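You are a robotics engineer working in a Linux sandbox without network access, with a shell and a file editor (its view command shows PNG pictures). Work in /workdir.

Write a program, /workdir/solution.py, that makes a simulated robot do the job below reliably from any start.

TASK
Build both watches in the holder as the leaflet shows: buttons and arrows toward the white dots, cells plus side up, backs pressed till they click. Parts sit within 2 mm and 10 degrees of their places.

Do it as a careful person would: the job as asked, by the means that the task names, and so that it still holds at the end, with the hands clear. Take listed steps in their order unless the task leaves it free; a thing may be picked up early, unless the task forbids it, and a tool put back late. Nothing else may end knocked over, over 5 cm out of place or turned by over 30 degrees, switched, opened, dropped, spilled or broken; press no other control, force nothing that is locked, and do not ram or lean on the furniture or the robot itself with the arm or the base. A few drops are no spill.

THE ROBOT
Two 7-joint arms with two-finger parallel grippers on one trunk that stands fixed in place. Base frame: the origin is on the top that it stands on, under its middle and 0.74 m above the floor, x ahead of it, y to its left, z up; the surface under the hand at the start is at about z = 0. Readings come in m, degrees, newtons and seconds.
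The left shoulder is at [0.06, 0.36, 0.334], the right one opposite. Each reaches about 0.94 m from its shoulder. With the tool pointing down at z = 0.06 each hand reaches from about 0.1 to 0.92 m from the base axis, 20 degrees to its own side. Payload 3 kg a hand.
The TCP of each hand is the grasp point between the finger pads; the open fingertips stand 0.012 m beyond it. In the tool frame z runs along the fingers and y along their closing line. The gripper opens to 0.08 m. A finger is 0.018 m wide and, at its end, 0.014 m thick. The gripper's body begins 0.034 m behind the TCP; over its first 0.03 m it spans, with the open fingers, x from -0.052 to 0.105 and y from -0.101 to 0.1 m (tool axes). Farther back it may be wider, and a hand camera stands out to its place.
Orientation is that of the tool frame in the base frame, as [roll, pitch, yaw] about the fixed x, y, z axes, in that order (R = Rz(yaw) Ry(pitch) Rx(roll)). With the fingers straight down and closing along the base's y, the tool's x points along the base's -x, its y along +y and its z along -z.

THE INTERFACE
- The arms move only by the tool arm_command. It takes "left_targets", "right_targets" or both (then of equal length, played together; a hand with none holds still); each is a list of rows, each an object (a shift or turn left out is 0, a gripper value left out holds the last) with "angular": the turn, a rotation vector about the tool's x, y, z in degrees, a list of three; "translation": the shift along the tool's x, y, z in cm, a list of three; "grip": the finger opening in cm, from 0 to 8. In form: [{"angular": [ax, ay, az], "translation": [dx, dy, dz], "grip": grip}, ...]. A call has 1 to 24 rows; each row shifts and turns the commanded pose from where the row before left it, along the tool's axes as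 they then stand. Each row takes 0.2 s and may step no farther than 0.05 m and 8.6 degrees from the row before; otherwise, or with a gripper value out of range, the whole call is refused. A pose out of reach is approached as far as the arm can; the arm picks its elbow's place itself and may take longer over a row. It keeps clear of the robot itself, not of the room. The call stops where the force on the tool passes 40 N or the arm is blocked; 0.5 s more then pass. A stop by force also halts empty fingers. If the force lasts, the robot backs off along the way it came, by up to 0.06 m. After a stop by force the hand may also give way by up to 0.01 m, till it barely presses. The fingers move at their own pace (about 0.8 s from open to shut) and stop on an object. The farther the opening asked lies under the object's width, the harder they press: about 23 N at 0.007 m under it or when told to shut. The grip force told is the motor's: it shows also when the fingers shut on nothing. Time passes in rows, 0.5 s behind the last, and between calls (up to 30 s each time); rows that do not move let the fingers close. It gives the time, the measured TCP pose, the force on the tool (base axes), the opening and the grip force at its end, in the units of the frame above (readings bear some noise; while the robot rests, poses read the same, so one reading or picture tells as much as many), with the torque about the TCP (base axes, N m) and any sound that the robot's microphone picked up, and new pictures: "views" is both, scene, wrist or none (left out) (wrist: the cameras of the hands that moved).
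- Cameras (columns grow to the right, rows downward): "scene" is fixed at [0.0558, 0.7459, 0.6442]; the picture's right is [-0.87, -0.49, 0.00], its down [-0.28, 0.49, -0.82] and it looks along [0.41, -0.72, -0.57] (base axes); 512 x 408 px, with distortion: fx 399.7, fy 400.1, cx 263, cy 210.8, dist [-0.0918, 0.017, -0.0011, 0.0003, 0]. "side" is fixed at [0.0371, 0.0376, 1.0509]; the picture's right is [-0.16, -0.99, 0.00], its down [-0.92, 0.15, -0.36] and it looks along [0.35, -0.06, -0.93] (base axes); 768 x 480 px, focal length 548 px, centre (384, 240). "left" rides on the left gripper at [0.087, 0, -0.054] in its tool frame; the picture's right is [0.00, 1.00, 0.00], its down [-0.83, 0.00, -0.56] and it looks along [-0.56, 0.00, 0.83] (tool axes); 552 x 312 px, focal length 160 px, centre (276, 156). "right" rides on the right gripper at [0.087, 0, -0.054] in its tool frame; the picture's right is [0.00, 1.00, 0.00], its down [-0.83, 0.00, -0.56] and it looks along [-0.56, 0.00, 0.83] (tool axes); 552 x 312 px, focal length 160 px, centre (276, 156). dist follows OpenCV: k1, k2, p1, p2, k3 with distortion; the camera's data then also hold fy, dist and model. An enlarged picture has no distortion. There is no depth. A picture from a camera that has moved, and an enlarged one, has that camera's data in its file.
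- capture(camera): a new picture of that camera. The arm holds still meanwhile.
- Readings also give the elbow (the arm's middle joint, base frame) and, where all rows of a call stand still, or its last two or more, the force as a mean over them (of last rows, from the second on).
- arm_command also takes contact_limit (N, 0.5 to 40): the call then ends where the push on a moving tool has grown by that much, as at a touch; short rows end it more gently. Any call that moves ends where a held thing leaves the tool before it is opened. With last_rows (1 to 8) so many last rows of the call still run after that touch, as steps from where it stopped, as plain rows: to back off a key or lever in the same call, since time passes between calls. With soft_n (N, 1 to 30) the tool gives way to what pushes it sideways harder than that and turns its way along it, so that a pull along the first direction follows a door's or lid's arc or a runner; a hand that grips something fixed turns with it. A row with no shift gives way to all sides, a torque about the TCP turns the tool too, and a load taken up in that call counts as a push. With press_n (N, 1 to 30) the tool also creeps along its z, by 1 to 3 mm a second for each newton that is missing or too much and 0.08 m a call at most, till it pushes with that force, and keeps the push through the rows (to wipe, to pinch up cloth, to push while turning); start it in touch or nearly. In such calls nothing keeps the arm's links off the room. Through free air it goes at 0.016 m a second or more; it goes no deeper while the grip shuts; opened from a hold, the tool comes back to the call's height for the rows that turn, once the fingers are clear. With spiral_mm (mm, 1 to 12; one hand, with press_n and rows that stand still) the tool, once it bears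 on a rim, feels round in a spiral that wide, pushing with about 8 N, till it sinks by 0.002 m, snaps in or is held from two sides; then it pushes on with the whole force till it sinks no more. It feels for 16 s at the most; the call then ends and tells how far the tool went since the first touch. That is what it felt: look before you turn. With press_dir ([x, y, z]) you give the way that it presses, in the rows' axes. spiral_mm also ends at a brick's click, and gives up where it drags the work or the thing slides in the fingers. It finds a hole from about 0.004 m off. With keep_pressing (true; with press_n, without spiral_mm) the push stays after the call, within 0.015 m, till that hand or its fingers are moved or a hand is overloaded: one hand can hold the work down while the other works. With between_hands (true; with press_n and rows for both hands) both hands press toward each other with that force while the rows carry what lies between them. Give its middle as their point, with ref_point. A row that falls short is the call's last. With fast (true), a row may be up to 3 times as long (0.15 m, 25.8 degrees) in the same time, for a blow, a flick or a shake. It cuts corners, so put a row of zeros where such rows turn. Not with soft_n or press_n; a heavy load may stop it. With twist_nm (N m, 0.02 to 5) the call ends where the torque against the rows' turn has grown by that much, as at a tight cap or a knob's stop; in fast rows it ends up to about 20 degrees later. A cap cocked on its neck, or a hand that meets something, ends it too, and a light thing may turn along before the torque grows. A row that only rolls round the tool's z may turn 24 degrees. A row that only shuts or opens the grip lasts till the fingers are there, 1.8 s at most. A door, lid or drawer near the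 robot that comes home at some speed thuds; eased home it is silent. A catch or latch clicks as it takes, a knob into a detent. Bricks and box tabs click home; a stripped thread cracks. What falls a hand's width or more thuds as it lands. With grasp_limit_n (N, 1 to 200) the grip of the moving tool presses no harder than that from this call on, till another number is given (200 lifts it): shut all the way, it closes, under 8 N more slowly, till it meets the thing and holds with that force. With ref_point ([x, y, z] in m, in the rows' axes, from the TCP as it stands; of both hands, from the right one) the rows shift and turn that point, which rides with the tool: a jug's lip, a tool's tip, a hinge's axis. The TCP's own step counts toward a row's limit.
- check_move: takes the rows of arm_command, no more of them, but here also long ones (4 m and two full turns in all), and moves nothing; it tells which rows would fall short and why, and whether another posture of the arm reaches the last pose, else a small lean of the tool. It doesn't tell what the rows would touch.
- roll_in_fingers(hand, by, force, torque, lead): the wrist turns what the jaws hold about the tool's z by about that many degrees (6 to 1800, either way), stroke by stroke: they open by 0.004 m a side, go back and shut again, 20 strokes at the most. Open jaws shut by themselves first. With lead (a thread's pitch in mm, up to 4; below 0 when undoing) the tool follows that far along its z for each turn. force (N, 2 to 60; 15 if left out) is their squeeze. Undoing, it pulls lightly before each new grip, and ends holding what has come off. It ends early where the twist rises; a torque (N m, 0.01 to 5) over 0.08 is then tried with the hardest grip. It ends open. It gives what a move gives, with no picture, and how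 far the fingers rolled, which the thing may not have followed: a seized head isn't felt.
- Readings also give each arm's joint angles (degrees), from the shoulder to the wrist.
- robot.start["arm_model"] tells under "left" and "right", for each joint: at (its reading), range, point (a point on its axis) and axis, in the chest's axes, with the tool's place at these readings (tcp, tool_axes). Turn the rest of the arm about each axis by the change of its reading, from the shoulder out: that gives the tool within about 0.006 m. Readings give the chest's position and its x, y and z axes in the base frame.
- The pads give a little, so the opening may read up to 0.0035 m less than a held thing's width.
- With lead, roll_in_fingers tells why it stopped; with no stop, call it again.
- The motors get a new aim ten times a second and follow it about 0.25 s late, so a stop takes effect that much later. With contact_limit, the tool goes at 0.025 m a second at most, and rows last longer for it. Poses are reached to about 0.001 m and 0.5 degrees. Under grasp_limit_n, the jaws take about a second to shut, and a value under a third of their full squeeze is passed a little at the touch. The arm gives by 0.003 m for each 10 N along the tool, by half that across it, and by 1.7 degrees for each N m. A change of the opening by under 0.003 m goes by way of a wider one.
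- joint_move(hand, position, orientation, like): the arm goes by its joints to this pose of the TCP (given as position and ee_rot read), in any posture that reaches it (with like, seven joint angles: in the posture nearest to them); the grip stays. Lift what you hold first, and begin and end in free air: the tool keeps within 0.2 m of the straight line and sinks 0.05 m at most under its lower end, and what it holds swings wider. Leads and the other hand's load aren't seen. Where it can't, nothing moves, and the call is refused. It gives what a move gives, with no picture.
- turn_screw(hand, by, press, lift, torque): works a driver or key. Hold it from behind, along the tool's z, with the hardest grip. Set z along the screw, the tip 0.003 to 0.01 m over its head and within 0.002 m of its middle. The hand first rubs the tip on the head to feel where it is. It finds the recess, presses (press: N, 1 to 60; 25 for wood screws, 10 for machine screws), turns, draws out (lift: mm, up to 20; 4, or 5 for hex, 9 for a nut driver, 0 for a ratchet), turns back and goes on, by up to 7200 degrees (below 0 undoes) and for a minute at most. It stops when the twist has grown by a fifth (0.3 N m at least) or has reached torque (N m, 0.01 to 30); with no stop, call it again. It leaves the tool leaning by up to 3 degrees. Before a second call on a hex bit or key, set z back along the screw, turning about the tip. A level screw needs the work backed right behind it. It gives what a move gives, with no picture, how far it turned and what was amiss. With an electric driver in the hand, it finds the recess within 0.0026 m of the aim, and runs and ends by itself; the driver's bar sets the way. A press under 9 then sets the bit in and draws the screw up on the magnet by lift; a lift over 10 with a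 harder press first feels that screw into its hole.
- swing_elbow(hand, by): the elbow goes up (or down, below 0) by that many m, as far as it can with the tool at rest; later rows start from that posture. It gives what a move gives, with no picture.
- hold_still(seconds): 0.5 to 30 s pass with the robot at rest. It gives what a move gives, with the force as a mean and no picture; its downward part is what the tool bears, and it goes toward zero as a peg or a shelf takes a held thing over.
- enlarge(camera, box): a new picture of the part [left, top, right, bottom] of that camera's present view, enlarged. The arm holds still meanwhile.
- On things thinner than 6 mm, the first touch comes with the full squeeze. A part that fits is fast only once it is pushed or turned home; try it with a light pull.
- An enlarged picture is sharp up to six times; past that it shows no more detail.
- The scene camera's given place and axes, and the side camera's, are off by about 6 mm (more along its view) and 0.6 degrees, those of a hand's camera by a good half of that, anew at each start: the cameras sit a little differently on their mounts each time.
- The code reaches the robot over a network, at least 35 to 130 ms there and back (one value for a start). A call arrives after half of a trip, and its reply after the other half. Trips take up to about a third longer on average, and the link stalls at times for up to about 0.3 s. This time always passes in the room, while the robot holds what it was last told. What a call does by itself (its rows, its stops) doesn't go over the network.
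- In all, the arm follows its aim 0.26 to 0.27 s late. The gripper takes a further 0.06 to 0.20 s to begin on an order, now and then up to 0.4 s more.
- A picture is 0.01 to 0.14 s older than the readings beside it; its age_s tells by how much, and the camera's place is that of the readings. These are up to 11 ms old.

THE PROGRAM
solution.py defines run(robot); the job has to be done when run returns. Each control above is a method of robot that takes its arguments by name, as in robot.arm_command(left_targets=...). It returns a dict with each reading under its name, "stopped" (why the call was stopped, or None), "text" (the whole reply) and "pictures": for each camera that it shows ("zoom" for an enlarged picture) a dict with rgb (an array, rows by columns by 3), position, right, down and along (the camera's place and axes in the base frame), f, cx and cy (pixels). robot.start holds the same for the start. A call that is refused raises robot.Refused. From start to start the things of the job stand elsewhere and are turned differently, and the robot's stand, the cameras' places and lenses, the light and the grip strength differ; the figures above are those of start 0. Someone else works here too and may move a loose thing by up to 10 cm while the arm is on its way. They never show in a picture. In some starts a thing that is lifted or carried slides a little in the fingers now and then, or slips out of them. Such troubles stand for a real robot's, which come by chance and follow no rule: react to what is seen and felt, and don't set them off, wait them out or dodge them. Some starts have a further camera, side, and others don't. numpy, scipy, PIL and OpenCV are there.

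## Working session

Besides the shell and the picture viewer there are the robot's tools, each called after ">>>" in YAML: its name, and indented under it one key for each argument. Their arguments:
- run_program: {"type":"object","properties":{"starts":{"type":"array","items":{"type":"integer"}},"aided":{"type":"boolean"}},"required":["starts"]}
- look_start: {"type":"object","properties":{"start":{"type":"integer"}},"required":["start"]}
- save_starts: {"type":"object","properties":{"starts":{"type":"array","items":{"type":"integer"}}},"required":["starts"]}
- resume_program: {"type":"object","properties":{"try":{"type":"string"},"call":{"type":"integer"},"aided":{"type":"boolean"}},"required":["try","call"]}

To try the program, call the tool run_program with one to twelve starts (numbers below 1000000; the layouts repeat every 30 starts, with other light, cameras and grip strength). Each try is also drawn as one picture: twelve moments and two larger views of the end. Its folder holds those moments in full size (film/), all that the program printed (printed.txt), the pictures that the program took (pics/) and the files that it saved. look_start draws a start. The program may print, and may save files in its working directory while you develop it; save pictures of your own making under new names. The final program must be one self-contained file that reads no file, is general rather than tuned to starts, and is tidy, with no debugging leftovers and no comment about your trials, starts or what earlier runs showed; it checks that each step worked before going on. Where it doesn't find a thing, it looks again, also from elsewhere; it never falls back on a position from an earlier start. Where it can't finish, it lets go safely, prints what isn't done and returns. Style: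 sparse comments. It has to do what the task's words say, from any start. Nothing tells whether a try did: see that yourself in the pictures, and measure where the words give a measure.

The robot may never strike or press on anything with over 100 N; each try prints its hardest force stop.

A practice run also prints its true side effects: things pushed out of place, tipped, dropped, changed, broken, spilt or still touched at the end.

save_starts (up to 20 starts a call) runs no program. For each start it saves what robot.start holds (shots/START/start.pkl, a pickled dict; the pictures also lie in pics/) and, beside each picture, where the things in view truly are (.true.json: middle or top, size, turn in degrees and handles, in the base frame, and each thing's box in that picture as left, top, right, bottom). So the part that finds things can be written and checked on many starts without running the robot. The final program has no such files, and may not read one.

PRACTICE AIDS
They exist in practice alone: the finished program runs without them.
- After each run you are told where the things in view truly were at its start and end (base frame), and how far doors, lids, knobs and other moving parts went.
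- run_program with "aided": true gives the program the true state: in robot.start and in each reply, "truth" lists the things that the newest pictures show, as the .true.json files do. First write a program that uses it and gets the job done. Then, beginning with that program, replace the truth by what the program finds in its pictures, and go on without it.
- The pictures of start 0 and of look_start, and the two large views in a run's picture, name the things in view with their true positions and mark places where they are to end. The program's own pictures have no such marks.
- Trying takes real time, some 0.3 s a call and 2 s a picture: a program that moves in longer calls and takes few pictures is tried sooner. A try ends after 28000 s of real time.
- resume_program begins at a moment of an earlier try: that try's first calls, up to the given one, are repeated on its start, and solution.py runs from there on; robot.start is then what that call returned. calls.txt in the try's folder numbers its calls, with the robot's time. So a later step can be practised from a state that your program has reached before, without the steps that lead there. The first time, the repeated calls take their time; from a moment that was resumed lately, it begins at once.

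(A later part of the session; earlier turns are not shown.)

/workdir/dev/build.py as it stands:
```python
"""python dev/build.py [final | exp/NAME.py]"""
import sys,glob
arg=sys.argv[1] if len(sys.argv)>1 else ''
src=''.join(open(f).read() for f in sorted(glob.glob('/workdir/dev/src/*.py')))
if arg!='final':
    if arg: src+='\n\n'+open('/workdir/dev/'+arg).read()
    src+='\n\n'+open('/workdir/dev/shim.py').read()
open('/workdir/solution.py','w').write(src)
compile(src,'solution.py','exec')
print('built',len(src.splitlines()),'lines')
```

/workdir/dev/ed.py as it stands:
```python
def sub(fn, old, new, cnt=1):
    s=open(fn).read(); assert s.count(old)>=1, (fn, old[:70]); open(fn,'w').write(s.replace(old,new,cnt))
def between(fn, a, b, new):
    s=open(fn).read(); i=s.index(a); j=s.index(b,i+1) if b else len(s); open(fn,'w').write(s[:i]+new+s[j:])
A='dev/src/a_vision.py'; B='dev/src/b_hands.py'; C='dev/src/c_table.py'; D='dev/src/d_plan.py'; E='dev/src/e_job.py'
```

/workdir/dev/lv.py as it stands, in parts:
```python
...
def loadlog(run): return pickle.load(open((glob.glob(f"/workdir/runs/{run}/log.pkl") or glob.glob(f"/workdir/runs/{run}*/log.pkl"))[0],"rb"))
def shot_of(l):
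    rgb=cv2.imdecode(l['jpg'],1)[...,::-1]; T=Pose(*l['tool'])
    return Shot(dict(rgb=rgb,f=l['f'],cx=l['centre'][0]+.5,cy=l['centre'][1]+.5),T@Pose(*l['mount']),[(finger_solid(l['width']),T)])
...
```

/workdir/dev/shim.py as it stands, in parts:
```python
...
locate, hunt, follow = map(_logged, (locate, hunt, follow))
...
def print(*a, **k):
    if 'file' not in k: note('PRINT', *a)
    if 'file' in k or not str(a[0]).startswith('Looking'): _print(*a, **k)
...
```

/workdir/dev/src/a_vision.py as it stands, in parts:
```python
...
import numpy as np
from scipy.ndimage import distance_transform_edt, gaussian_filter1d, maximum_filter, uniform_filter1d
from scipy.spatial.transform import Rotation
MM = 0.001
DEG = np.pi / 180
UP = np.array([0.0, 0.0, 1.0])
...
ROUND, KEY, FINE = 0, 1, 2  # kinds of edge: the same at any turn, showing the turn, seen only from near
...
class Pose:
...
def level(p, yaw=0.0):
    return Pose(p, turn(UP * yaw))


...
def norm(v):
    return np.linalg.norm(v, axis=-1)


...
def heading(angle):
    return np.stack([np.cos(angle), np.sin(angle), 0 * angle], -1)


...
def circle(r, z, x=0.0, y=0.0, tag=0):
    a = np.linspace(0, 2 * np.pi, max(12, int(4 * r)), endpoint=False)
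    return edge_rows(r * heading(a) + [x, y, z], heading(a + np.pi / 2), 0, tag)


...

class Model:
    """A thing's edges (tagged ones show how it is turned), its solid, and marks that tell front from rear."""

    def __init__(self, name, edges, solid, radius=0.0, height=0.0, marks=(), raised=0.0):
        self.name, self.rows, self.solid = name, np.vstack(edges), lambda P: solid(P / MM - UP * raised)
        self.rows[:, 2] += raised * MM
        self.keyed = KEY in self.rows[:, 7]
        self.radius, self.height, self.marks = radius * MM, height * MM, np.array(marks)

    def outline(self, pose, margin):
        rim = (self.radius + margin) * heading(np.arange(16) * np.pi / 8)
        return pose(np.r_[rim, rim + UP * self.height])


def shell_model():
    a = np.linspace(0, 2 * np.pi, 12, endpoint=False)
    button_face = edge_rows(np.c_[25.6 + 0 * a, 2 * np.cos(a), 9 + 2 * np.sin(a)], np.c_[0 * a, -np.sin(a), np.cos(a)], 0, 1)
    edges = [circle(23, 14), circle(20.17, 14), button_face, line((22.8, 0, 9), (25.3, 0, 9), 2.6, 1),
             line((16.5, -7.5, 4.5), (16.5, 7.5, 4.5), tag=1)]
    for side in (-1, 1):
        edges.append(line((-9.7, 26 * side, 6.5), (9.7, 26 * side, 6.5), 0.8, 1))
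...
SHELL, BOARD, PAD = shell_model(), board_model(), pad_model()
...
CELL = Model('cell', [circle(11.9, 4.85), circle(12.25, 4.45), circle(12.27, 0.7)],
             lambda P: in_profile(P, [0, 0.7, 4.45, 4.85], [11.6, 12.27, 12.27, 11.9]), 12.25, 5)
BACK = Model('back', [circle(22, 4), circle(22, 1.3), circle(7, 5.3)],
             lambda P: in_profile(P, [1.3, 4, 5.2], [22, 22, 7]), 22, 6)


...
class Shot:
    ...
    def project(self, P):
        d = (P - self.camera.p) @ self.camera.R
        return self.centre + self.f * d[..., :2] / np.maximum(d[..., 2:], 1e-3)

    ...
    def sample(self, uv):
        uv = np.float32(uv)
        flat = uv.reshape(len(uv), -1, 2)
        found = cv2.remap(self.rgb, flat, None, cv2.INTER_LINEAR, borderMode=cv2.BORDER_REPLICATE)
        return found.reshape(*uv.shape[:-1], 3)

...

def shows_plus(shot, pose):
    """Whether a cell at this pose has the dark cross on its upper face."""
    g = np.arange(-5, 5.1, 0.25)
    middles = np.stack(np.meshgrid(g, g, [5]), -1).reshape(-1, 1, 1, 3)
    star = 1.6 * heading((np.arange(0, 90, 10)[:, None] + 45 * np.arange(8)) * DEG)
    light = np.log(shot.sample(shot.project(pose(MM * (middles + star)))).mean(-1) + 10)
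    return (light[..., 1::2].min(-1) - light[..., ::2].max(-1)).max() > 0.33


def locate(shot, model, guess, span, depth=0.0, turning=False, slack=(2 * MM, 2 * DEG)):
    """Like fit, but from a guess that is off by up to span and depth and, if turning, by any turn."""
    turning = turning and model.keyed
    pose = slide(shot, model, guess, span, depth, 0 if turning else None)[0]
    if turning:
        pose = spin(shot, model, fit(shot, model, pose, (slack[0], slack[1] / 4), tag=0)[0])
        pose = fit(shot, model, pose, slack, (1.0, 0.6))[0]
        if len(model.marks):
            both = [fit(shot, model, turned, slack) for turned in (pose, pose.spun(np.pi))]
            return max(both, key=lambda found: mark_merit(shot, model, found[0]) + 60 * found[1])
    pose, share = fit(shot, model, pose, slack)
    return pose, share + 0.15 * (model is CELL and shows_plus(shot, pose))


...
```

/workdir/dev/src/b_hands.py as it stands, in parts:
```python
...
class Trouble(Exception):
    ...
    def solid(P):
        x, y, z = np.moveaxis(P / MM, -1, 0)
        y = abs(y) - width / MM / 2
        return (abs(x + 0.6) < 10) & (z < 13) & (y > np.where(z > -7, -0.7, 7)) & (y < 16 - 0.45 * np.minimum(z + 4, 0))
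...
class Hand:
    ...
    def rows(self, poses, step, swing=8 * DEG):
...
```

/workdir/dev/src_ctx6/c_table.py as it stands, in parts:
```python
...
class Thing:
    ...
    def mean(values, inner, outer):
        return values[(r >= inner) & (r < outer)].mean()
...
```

```bash
cd /workdir && python - <<'EOF'
import sys; sys.path.insert(0,'dev')
from ed import *
between(A,"class Model:","    def outline(",'''class Model:
    """A thing's edges, its solid, marks that tell front from rear, and a test of its upper face."""

    def __init__(self, name, edges, solid, radius=0.0, height=0.0, marks=(), raised=0.0, face=lambda shot, pose: True):
        self.name, self.rows, self.solid = name, np.vstack(edges), lambda P: solid(P / MM - UP * raised)
        self.rows[:, 2] += raised * MM
        self.keyed, self.marks, self.face = KEY in self.rows[:, 7], np.array(marks), face
        self.radius, self.height = radius * MM, height * MM
        self.kind, self.sides = self, [self]

    def add_underside(self, *circles):
        """Describes the thing lying upside down, by the radius and height of its edges from the foot up."""
        radii, heights = np.transpose(circles)
        plain = partial(shows_plain, radius=0.8 * radii.min())
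        under = Model(self.name, [circle(*edge) for edge in circles], partial(in_profile, heights=heights, outer=radii),
                      self.radius / MM, self.height / MM, face=plain)
        under.kind, under.sides = self, self.sides
        self.sides.append(under)

''')
between(A,"def shows_plus(","def locate(","")
sub(A,"class Model:",'''def brightness(shot, pose, points):
    return np.log(shot.sample(shot.project(pose(points * MM))).mean(-1) + 10)


def shows_plus(shot, pose):
    """Whether a cell at this pose has the dark cross on its upper face."""
    g = np.arange(-5, 5.1, 0.25)
    middles = np.stack(np.meshgrid(g, g, [5]), -1).reshape(-1, 1, 1, 3)
    light = brightness(shot, pose, middles + 1.6 * heading((np.arange(0, 90, 10)[:, None] + 45 * np.arange(8)) * DEG))
    return (light[..., 1::2].min(-1) - light[..., ::2].max(-1)).max() > 0.33


def shows_window(shot, pose):
    """Whether a back at this pose has the dark disc in its middle."""
    inner, outer = (brightness(shot, pose, r * heading(np.arange(24) * np.pi / 12) + 5.3 * UP) for r in (5.5, 8.5))
    return np.median(outer - inner) > 0.35


def shows_plain(shot, pose, radius, height):
    g = np.arange(-radius, radius, 0.25)
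    points = np.stack(np.meshgrid(g, g, [height]), -1)[:, :, 0]
    light = brightness(shot, pose, points)
    detail = abs(gaussian_filter(light, 2) - gaussian_filter(light, 6))
    return np.percentile(detail[norm(points[..., :2]) < radius], 98) < 0.1


class Model:''')
sub(A,"radius=0.8 * radii.min())","radius=0.8 * radii.min(), height=heights[-1])")
sub(A,"distance_transform_edt, gaussian_filter1d,","distance_transform_edt, gaussian_filter, gaussian_filter1d,")
sub(A,"[11.6, 12.27, 12.27, 11.9]), 12.25, 5)","[11.6, 12.27, 12.27, 11.9]), 12.25, 5, face=shows_plus)")
sub(A,"[22, 22, 7]), 22, 6)\n","""[22, 22, 7]), 22, 6, face=shows_window)
SHELL.add_underside((23, 0.7), (23, 12.5), (21.7, 13.95), (17.8, 14))
BOARD.add_underside((18.35, 0.3), (18.35, 3), (17.4, 4))
CELL.add_underside((12.25, 0.5), (12.25, 4.3), (11.6, 5))
BACK.add_underside((22, 1.9), (22, 4.65), (18.6, 4.7), (17.8, 6))
""")
sub(A,"return pose, share + 0.15 * (model is CELL and shows_plus(shot, pose))","return pose, share + (0.15 * (model is CELL) if model.face(shot, pose) else -0.35)")
EOF
python dev/build.py; cat > dev/under2.py <<'EOF'
import sys; sys.path.insert(0,'dev'); sys.argv=sys.argv[:1]
from lv import *
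import time
def detail(shot,pose,m):
    k=m.face.keywords; g=np.arange(-k['radius'],k['radius'],0.25); points=np.stack(np.meshgrid(g,g,[k['height']]),-1)[:,:,0]
    light=brightness(shot,pose,points); d=abs(gaussian_filter(light,2)-gaussian_filter(light,6)); return np.percentile(d[norm(points[...,:2])<k['radius']],98)
L=loadlog('025_start18')
for m,idx,at in ((CELL,(29,30,61),(.431,-.33)),(BOARD,(35,36),(.2993,.1011)),(BACK,(41,42),(.361,-.35)),(SHELL,(47,48,74,84),(.169,-.0801))):
    for i in idx:
        shot=shot_of(L[i]); g=level((at[0]+.002,at[1]-.002,0.002))
        p,s=hunt(shot,m.sides[1],g,8*MM,12*MM); q,t=hunt(shot,m,g,8*MM,12*MM)
        print(m.name,i,np.round(p.p*1e3-np.r_[at,0]*1e3,1),f't{p.tilt/DEG:.1f} share {s:.2f} detail {detail(shot,p,m.sides[1]):.3f} | upright {t:.2f}')
# upright parts seen as undersides, and face checks of upright parts
from collections import defaultdict
F=defaultdict(list)
for run in ('019_start10','020_start1','020_start7','021_start23','021_start29'):
    for i,l in enumerate(loadlog(run)):
        for f in l['fits'][-1:]:
            m=globals()[f[0]]
            if f[3]>0.8 and len(m.sides)>1 and f[2][0][0]<0.5:
                shot=shot_of(l); pose=Pose(*f[2]); F[m.name,l['by'][0],'face'].append(m.face(shot,pose))
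                if l['by'][0] in('scan','inspect'): F[m.name,l['by'][0],'under'].append(locate(shot,m.sides[1],pose,2*MM,5*MM)[1])
for k,v in F.items(): print(k,len(v),round(float(np.mean(v)),2) if k[2]=='face' else round(max(v),2),end='; ')
EOF
python dev/under2.py
```

```text
built 1432 lines
cell 29 [ 0.5 -1.5 -2. ] t1.0 share 0.81 detail 0.080 | upright 0.56
cell 30 [-1.3 -0.   1. ] t3.2 share 0.82 detail 0.096 | upright 0.53
cell 61 [ 3.5 -2.1 -3. ] t1.2 share 0.85 detail 0.059 | upright 0.63
board 35 [-0.1 -0.2 -0.1] t1.4 share 0.78 detail 0.019 | upright 0.30
board 36 [-0.5  1.4  0.8] t2.4 share 0.71 detail 0.019 | upright 0.29
back 41 [ 0.1 -1.4 -1.4] t0.5 share 0.82 detail 0.023 | upright 0.37
back 42 [ 0.8 -0.4 -0.9] t0.4 share 0.86 detail 0.005 | upright 0.46
shell 47 [ 0.9 -0.5 -0.5] t0.3 share 0.95 detail 0.031 | upright 0.54
shell 48 [ 0.7  0.2 -0.7] t0.4 share 0.97 detail 0.047 | upright 0.53
shell 74 [ 2.2 -0.8 -1.9] t0.4 share 0.89 detail 0.047 | upright 0.62
shell 84 [-2.4 -1.3 -0.6] t0.7 share 0.97 detail 0.034 | upright 0.61
('board', 'scan', 'face') 12 1.0; ('board', 'scan', 'under') 12 0.43; ('cell', 'scan', 'face') 12 0.92; ('cell', 'scan', 'under') 12 0.52; ('shell', 'see', 'face') 40 1.0; ('shell', 'see_load', 'face') 137 1.0; ('shell', 'inspect', 'face') 10 1.0; ('shell', 'inspect', 'under') 10 0.3; ('board', 'see', 'face') 20 1.0; ('board', 'see_load', 'face') 10 1.0; ('board', 'inspect', 'face') 10 1.0; ('board', 'inspect', 'under') 10 0.22; ('cell', 'see', 'face') 20 1.0; ('cell', 'see_load', 'face') 10 1.0; ('cell', 'inspect', 'face') 10 1.0; ('cell', 'inspect', 'under') 10 0.55; ('back', 'see', 'face') 20 1.0; ('back', 'see_load', 'face') 10 1.0; ('back', 'inspect', 'face') 30 1.0; ('back', 'inspect', 'under') 30 0.35; 
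```

```bash
cd /workdir && ls dev dev/src dev/exp && wc -l dev/src/*
```

```text
dev:
base.py
bias.py
bias2.py
build.py
cal1.py
cal2.py
cal3.py
cal4.py
cal5.py
cal6.py
dv.py
ed.py
ev.sh
exp
grid.py
holders.py
layouts.py
lv.py
meas.py
meas2.py
meas3.py
meas4.py
mount3.pkl
mv.py
near.py
picks.py
plan30.py
post.py
reach.py
s1.py
s2.py
s3.py
shares.py
shim.py
src
src_ctx4
src_ctx6
survey.py
t.sh
t1.py
t10.py
t11.py
t12.py
t13.py
t14.py
t2.py
t3.py
t4.py
t5.py
t6.py
t7.py
t8.py
t9.py
tr.sh
truth.py
tune.py
under.py
under2.py
window.py
zs.py

dev/exp:
e1.py
e2.py
e3.py
e4.py
e6.py
e7.py
h1.py
h2.py
inject.py

dev/src:
a_vision.py
b_hands.py
c_table.py
d_plan.py
e_job.py
  399 dev/src/a_vision.py
  165 dev/src/b_hands.py
  145 dev/src/c_table.py
  162 dev/src/d_plan.py
  482 dev/src/e_job.py
 1353 total
```

```bash
cd /workdir && cat dev/src/a_vision.py
```

```text
"""Builds two watches in the twin holder, guided by the hand cameras."""
from contextlib import suppress
from functools import partial
from itertools import product

import cv2
import numpy as np
from scipy.ndimage import distance_transform_edt, gaussian_filter, gaussian_filter1d, maximum_filter, uniform_filter1d
from scipy.spatial.transform import Rotation

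MM = 0.001
DEG = np.pi / 180
UP = np.array([0.0, 0.0, 1.0])
GOOD = 0.78  # share of a model's edges that a sound fit meets
ROUND, KEY, FINE = 0, 1, 2  # kinds of edge: the same at any turn, showing the turn, seen only from near


# ---------------------------------------------------------------- poses

class Pose:
    def __init__(self, p=(0, 0, 0), R=None):
        self.p = np.array(p, float)
        self.R = np.eye(3) if R is None else np.array(R, float)

    def __matmul__(self, other):
        return Pose(self(other.p), self.R @ other.R)

    def __call__(self, points):
        return np.asarray(points) @ self.R.T + self.p

    def inv(self):
        return Pose(-self.R.T @ self.p, self.R.T)

    def shifted(self, by):
        return Pose(self.p + by, self.R)

    def nudged(self, x):
        return Pose(self.p + x[:3], turn(x[3:]) @ self.R)

    def spun(self, angle):
        return Pose(self.p, self.R @ turn(UP * angle))

    @property
    def yaw(self):
        return np.arctan2(self.R[1, 0], self.R[0, 0])

    @property
    def tilt(self):
        return np.arccos(min(1.0, abs(self.R[2, 2])))


def turn(vector):
    return Rotation.from_rotvec(vector).as_matrix()


def rotvec(R):
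    return Rotation.from_matrix(R).as_rotvec()


def level(p, yaw=0.0):
    return Pose(p, turn(UP * yaw))


def wrap(angle):
    return (angle + np.pi) % (2 * np.pi) - np.pi


def norm(v):
    return np.linalg.norm(v, axis=-1)


def unit(v):
    return v / (norm(v)[..., None] + 1e-12)


def heading(angle):
    return np.stack([np.cos(angle), np.sin(angle), 0 * angle], -1)


# ---------------------------------------------------------------- part models (mm, z up from the foot)

def circle(r, z, x=0.0, y=0.0, tag=0):
    a = np.linspace(0, 2 * np.pi, max(12, int(4 * r)), endpoint=False)
    return edge_rows(r * heading(a) + [x, y, z], heading(a + np.pi / 2), 0, tag)


def line(a, b, radius=0.0, tag=0):
    """A straight edge; with a radius, a rounded one that shows as an outline."""
    a, b = np.array(a, float), np.array(b, float)
    n = max(2, int(norm(b - a) / 1.2))
    points = a + (np.arange(n)[:, None] + 0.5) / n * (b - a)
    return np.vstack([edge_rows(points, unit(b - a) + 0 * points, r, tag) for r in {radius, -radius}])


def polygon(corners, z, tag=0):
    return np.vstack([line((*a, z), (*b, z), tag=tag) for a, b in zip(corners, corners[1:] + corners[:1])])


def edge_rows(points, tangents, radius, tag):
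    return np.c_[points * MM, tangents, np.full(len(points), radius * MM), np.full(len(points), tag)]


def in_profile(P, heights, outer, inner=None):
    r, z = np.hypot(P[..., 0], P[..., 1]), P[..., 2]
    inside = (z > heights[0] + 0.08) & (z < heights[-1] - 0.08) & (r < np.interp(z, heights, outer) - 0.08)
    return inside if inner is None else inside & (r > np.interp(z, heights, inner) + 0.08)


def in_box(P, middle, half, rounding=0.1):
    return norm(np.maximum(abs(P - middle) - half, 0)) < rounding - 0.03


def brightness(shot, pose, points):
    return np.log(shot.sample(shot.project(pose(points * MM))).mean(-1) + 10)


def shows_plus(shot, pose):
    """Whether a cell at this pose has the dark cross on its upper face."""
    g = np.arange(-5, 5.1, 0.25)
    middles = np.stack(np.meshgrid(g, g, [5]), -1).reshape(-1, 1, 1, 3)
    light = brightness(shot, pose, middles + 1.6 * heading((np.arange(0, 90, 10)[:, None] + 45 * np.arange(8)) * DEG))
    return (light[..., 1::2].min(-1) - light[..., ::2].max(-1)).max() > 0.33


def shows_window(shot, pose):
    """Whether a back at this pose has the dark disc in its middle."""
    inner, outer = (brightness(shot, pose, r * heading(np.arange(24) * np.pi / 12) + 5.3 * UP) for r in (5.5, 8.5))
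    return np.median(outer - inner) > 0.35


def shows_plain(shot, pose, radius, height):
    g = np.arange(-radius, radius, 0.25)
    points = np.stack(np.meshgrid(g, g, [height]), -1)[:, :, 0]
    light = brightness(shot, pose, points)
    detail = abs(gaussian_filter(light, 2) - gaussian_filter(light, 6))
    return np.percentile(detail[norm(points[..., :2]) < radius], 98) < 0.1


class Model:
    """A thing's edges, its solid, marks that tell front from rear, and a test of its upper face."""

    def __init__(self, name, edges, solid, radius=0.0, height=0.0, marks=(), raised=0.0, face=lambda shot, pose: True):
        self.name, self.rows, self.solid = name, np.vstack(edges), lambda P: solid(P / MM - UP * raised)
        self.rows[:, 2] += raised * MM
        self.keyed, self.marks, self.face = KEY in self.rows[:, 7], np.array(marks), face
        self.radius, self.height = radius * MM, height * MM
        self.kind, self.sides = self, [self]

    def add_underside(self, *circles):
        """Describes the thing lying upside down, by the radius and height of its edges from the foot up."""
        radii, heights = np.transpose(circles)
        plain = partial(shows_plain, radius=0.8 * radii.min(), height=heights[-1])
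        under = Model(self.name, [circle(*edge) for edge in circles], partial(in_profile, heights=heights, outer=radii),
                      self.radius / MM, self.height / MM, face=plain)
        under.kind, under.sides = self, self.sides
        self.sides.append(under)

    def outline(self, pose, margin):
        rim = (self.radius + margin) * heading(np.arange(16) * np.pi / 8)
        return pose(np.r_[rim, rim + UP * self.height])


def shell_model():
    a = np.linspace(0, 2 * np.pi, 12, endpoint=False)
    button_face = edge_rows(np.c_[25.6 + 0 * a, 2 * np.cos(a), 9 + 2 * np.sin(a)], np.c_[0 * a, -np.sin(a), np.cos(a)], 0, 1)
    edges = [circle(23, 14), circle(20.17, 14), button_face, line((22.8, 0, 9), (25.3, 0, 9), 2.6, 1),
             line((16.5, -7.5, 4.5), (16.5, 7.5, 4.5), tag=1)]
    for side in (-1, 1):
        edges.append(line((-9.7, 26 * side, 6.5), (9.7, 26 * side, 6.5), 0.8, 1))
        for x in (-12, -11, 11, 12):
            edges += [line((x, 21 * side, z), (x, 27.2 * side, z), 1, 1) for z in (4.5, 8.5)]
            edges.append(line((x, 27.2 * side, 4.5), (x, 27.2 * side, 8.5), 1, 1))

    def solid(P):
        return (in_profile(P, [0, 2, 2.01, 8, 14], [23] * 5, [-1, -1, 19, 19, 20.17])
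                | in_box(abs(P), (11.5, 23.6, 6.5), (0.5, 3.6, 2), 0.95) & (P[..., 2] > 0))
    marks = [(18.3, a, 4.6, 40) for a in (-6, 0, 6)] + [(r, 0, 11.7, 20) for r in (23.8, 24.5, 25.2)] + [(25.7, 0, 10, 20)]
    return Model('shell', edges, solid, 23, 14, marks, -0.5)


def board_model():
    outline = [tuple(p[:2]) for p in 18.5 * heading(np.linspace(29.5, 330.5, 19) * DEG)]
    edges = [circle(6.04, 4), circle(2.5, 4), polygon([(12.7, 0), (7.5, 3.55), (7.5, -3.55)], 4, 1)]
    for x0, x1, y0, y1 in ((4, 8, 7.5, 11.5), (-11, -6, 7, 11), (-11, -7, -11, -6), (2, 8, -11, -8)):
        for d in (-0.08, 0.27):
            corners = [(x0 + d, y0 + d), (x1 - d, y0 + d), (x1 - d, y1 - d), (x0 + d, y1 - d)]
            edges.append(polygon(corners, 4, 1))
    edges.append(polygon(outline, 3.85))
    return Model('board', edges, lambda P: in_profile(P, [0, 3.9], [18.1, 18.1]) & (P[..., 0] < 16), 18.5, 4, (), 0.45)


def pad_model():
    edges = [circle(21, 0), circle(3.05, 0, 32, tag=1)]
    for x in (-18.4, 18.4):
        for y in (-20.6, 20.6):
            edges += [circle(r, z, x, y, 1) for r, z in ((4.05, 0), (4.05, 4.6), (2, 8))]
            edges.append(line((x, y, 0.5), (x, y, 4), 4.05, 1))

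    def solid(P):
        return in_profile(P - np.sign(P) * [18.4, 20.6, 0], [0, 4.6, 8], [4.05, 4.05, 2])
    return Model('pad', edges, solid, 33, 8, [(32, 0, 0, 15)])


SHELL, BOARD, PAD = shell_model(), board_model(), pad_model()
RING = Model('ring', [circle(r, z) for r in (18.5, 12.65) for z in (0.8, 4.2)] + [circle(r, 5, tag=FINE) for r in (17.7, 13.45)],
             lambda P: in_profile(P, [0, 0.8, 4.2, 5], [17.7, 18.5, 18.5, 17.7], [13.45, 12.65, 12.65, 13.45]), 18.5, 5)
CELL = Model('cell', [circle(11.9, 4.85), circle(12.25, 4.45), circle(12.27, 0.7)],
             lambda P: in_profile(P, [0, 0.7, 4.45, 4.85], [11.6, 12.27, 12.27, 11.9]), 12.25, 5, face=shows_plus)
BACK = Model('back', [circle(22, 4), circle(22, 1.3), circle(7, 5.3)],
             lambda P: in_profile(P, [1.3, 4, 5.2], [22, 22, 7]), 22, 6, face=shows_window)
SHELL.add_underside((23, 0.7), (23, 12.5), (21.7, 13.95), (17.8, 14))
BOARD.add_underside((18.35, 0.3), (18.35, 3), (17.4, 4))
CELL.add_underside((12.25, 0.5), (12.25, 4.3), (11.6, 5))
BACK.add_underside((22, 1.9), (22, 4.65), (18.6, 4.7), (17.8, 6))


# ---------------------------------------------------------------- pictures

class Shot:
    """A picture with its camera's pose (x right, y down, z along the view) and what may hide things in it."""

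    def __init__(self, picture, camera, screens=()):
        self.rgb = picture['rgb'].astype(np.float32)
        self.f, self.centre = picture['f'], np.array([picture['cx'], picture['cy']]) - 0.5
        self.camera, self.screens, self.maps = camera, list(screens), {}
        self.size = np.array(self.rgb.shape[1::-1])

    def project(self, P):
        d = (P - self.camera.p) @ self.camera.R
        return self.centre + self.f * d[..., :2] / np.maximum(d[..., 2:], 1e-3)

    def shows(self, uv, margin=3):
        return ((uv > margin) & (uv < self.size - 1 - margin)).all(-1)

    def sample(self, uv):
        uv = np.float32(uv)
        flat = uv.reshape(len(uv), -1, 2)
        found = cv2.remap(self.rgb, flat, None, cv2.INTER_LINEAR, borderMode=cv2.BORDER_REPLICATE)
        return found.reshape(*uv.shape[:-1], 3)

    def scale(self, P):
        return self.f / ((P - self.camera.p) @ self.camera.R[:, 2])

    def clear(self, P, screens=()):
        """Which points have a free line of sight."""
        reach = np.r_[0, 0.2, 0.4, 0.7, np.arange(1, 8, 0.5), np.arange(8, 90, 1.5)] * MM
        rays = P[:, None] + reach[:, None] * unit(self.camera.p - P)[:, None]
        free = self.shows(self.project(P))
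        for solid, pose in [*screens, *self.screens]:
            free &= ~solid(pose.inv()(rays)).any(1)
        return free

    def edges(self, model, pose, tag=None):
        """The model's visible edge points in its own frame, and their normals in the picture."""
        tags = [tag] if tag is not None else [ROUND, KEY] + [FINE] * bool(self.scale(pose.p) * MM > 3.2)
        rows = model.rows[np.isin(model.rows[:, 7], tags)]
        points, tangents = rows[:, :3], rows[:, 3:6]
        points = points + rows[:, 6:7] * unit(np.cross(tangents, pose.inv()(self.camera.p) - points))
        seen = self.clear(pose(points), [(model.solid, pose)])
        points = points[seen]
        along = unit(self.project(pose(points + 0.1 * MM * tangents[seen])) - self.project(pose(points)))
        return points, along[:, ::-1] * [1, -1]

    def match(self, uv, normals, width):
        """For each point, the offset along its normal to the likeliest edge, and that edge's contrast."""
        s = np.arange(-2 * width - 4, 2 * width + 4.1) / 2
        line_ = uv[:, None] + s[:, None] * normals[:, None]
        aside = normals[:, None, ::-1] * [1, -1]
        profile = sum(self.sample(line_ + k * aside) for k in (-2, -1, 0, 1, 2)) / 5
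        g = 2 * norm(gaussian_filter1d(profile, 1.4, axis=1, order=1))
        mid = g[:, 1:-1]
        peak = (mid >= g[:, :-2]) & (mid > g[:, 2:]) & (abs(s[1:-1]) <= width)
        merit = peak * np.sqrt(np.minimum(mid, 30)) * np.exp(-(s[1:-1] / width) ** 2)
        k, i = merit.argmax(1) + 1, np.arange(len(uv))
        a, b, c = g[i, k - 1], g[i, k], g[i, k + 1]
        return s[k] + np.clip((a - c) / (a - 2 * b + c - 1e-9), -1, 1) / 4, b * (merit.max(1) > 0)

    def edge_maps(self, blur):
        """How edge-like each pixel is, for each of twelve directions of the normal."""
        blur = 1.2 ** round(np.log(max(blur, 1)) / np.log(1.2))
        if blur in self.maps:
            return self.maps[blur]
        smooth = cv2.GaussianBlur(self.rgb, (0, 0), blur)
        gy, gx = np.gradient(smooth, axis=(0, 1))
        xx, xy, yy = (gx * gx).sum(2), (gx * gy).sum(2), (gy * gy).sum(2)
        g = np.array([np.sqrt(np.maximum(c * c * xx + 2 * c * s * xy + s * s * yy, 0))
                      for c, s, _ in np.float32(heading(np.arange(12) * np.pi / 12))]) * blur
        strength = g.max(0)
        crest = strength / (cv2.dilate(strength, np.ones((2 * round(2 * blur) + 1,) * 2)) + 0.1)
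        g = g / (g + 4)
        self.maps[blur] = (g - np.roll(g, 6, 0)) * crest
        return self.maps[blur]


def edge_score(shot, maps, P, normals):
    uv = np.rint(shot.project(P)).astype(int)
    inside = shot.shows(uv, 0)
    uv = np.clip(uv, 0, shot.size - 1)
    k = np.rint(np.arctan2(normals[..., 1], normals[..., 0]) * 12 / np.pi).astype(int) % 12
    return (maps[k, uv[..., 1], uv[..., 0]] * inside).mean(-1)


def slide(shot, model, pose, span, depth, tag=None, steps=(MM, 0.3 * MM)):
    """The shift, within span on the level and depth along the line of sight, that best lays edges on edges."""
    sight = pose.p - shot.camera.p
    for reach, step in zip((span, 1.2 * MM), steps):
        points, normals = shot.edges(model, pose, tag)
        if len(points) < 10:
            return pose, 0.0
        maps = shot.edge_maps(0.6 * step * shot.scale(pose.p))
        g = np.arange(-reach, reach + step / 2, step)
        shifts = np.stack(np.meshgrid(g, g, [0]), -1).reshape(-1, 1, 3)
        n = round(depth * model.radius / norm(sight) / step * 1.5)
        depths = np.arange(-n, n + 1)[:, None] / max(n, 1) * depth * unit(sight)
        every = slice(None, None, len(points) // 120 + 1)
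        score = edge_score(shot, maps, pose(points[every]) + (shifts + depths)[:, :, None], normals[every])
        i, k = np.unravel_index(score.argmax(), score.shape)
        pose = pose.shifted(shifts[i, 0])
    return pose.shifted(depths[k]), score.max() * np.sqrt(len(points))


def mark_merit(shot, model, pose):
    """How much the marks (radius, angle, height, angle to plain ground) stand out from what is beside them."""
    r, angle, z, gap = model.marks.T
    here, *beside = (pose(MM * (r[:, None] * heading((angle + k * gap) * DEG) + z[:, None] * UP)) for k in (0, 1, -1))
    colour, *others = (np.log(shot.sample(shot.project(P)) + 10) for P in (here, *beside))
    return (norm(colour - others).min(0) - 0.4) @ shot.clear(here, [(model.solid, pose)])


def spin(shot, model, pose):
    """The turn about the thing's own axis that best explains the picture."""
    maps = shot.edge_maps(0.3 * MM * shot.scale(pose.p))

    def merit(turned):
        points, normals = shot.edges(model, turned, 1)
        return (edge_score(shot, maps, turned(points), normals) - 0.07) * len(points) if len(points) else 0
    return max((pose.spun(angle) for angle in np.arange(0, 360, 3) * DEG), key=merit)


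def fit(shot, model, pose, slack, widths=(0.6, 0.4, 0.25, 0.25), tag=None):
    """Refines a pose on the edges, given its spread in place and angle. Also gives the share of edges met."""
    start, x, slack = pose, np.zeros(6), np.repeat(slack, 3)
    for width in widths:
        points, normals = shot.edges(model, pose, tag)
        if len(points) < 20:
            return start, 0.0
        uv = shot.project(pose(points))
        offset, contrast = shot.match(uv, normals, max(2, round(width * MM * shot.scale(pose.p))))

        def misses(x):
            return ((shot.project(start.nudged(x * slack)(points)) - uv) * normals).sum(1) - offset
        for _ in range(4):
            miss = misses(x)
            J = np.stack([(misses(x + 1e-3 * e) - miss) / 1e-3 for e in np.eye(6)], 1)
            w = np.minimum(contrast / 8, 1) / (1 + (miss / (2.5 * width)) ** 2) / 4
            x = x - np.linalg.solve(J.T @ (w[:, None] * J) + np.eye(6), J.T @ (w * miss) + x)
        pose = start.nudged(x * slack)
    return pose, float(np.mean((abs(misses(x)) < 1.2) & (contrast > 2)))


def locate(shot, model, guess, span, depth=0.0, turning=False, slack=(2 * MM, 2 * DEG)):
    """Like fit, but from a guess that is off by up to span and depth and, if turning, by any turn."""
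    turning = turning and model.keyed
    pose = slide(shot, model, guess, span, depth, 0 if turning else None)[0]
    if turning:
        pose = spin(shot, model, fit(shot, model, pose, (slack[0], slack[1] / 4), tag=0)[0])
        pose = fit(shot, model, pose, slack, (1.0, 0.6))[0]
        if len(model.marks):
            both = [fit(shot, model, turned, slack) for turned in (pose, pose.spun(np.pi))]
            return max(both, key=lambda found: mark_merit(shot, model, found[0]) + 60 * found[1])
    pose, share = fit(shot, model, pose, slack)
    return pose, share + (0.15 * (model is CELL) if model.face(shot, pose) else -0.35)


def leanings(pose, step, most):
    g = np.arange(-(most // step), most // step + 1) * step
    return [pose.nudged(np.array([0, 0, 0, a, b, 0]) * DEG) for a in g for b in g if np.hypot(a, b) <= most]


def hunt(shot, model, guess, span, depth, slack=(2 * MM, 3 * DEG)):
    """Like locate, for a thing that is turned any way and may lie askew."""
    def merit(found):
        return (found[1] - 0.5 - 0.3 * min(found[0].tilt, 10 * DEG)) * np.sqrt(len(shot.edges(model, found[0])[0]))
    best = locate(shot, model, guess, span, depth, True, slack)
    if best[1] > GOOD:
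        return best
    slack = (slack[0], 8 * DEG)
    rough = [slide(shot, model, pose, span, depth, 0, [1.5 * MM]) for pose in leanings(level(guess.p), 9, 40)]
    for pose, _ in sorted(rough, key=lambda found: -found[1])[:4]:
        pose = fit(shot, model, pose, (5 * MM, 8 * DEG), (1.5, 1.0, 0.6), 0)[0]
        best = max(best, locate(shot, model, pose, MM, 8 * MM, True, slack), key=merit)
    best = max(best, *(locate(shot, model, pose, 2 * MM, 8 * MM, False, slack) for pose in leanings(best[0], 3, 5)), key=merit)
    return max(locate(shot, model, best[0], MM, MM, True, slack), best, key=merit)


def follow(shot, model, pose, span, depth):
    """Finds a thing again near its last pose, also if it has since been turned or tipped."""
    found = locate(shot, model, pose, span, depth, slack=(2 * MM, 3 * DEG))
    return found if found[1] > GOOD else max(found, hunt(shot, model, pose, span, depth), key=lambda result: result[1])
```

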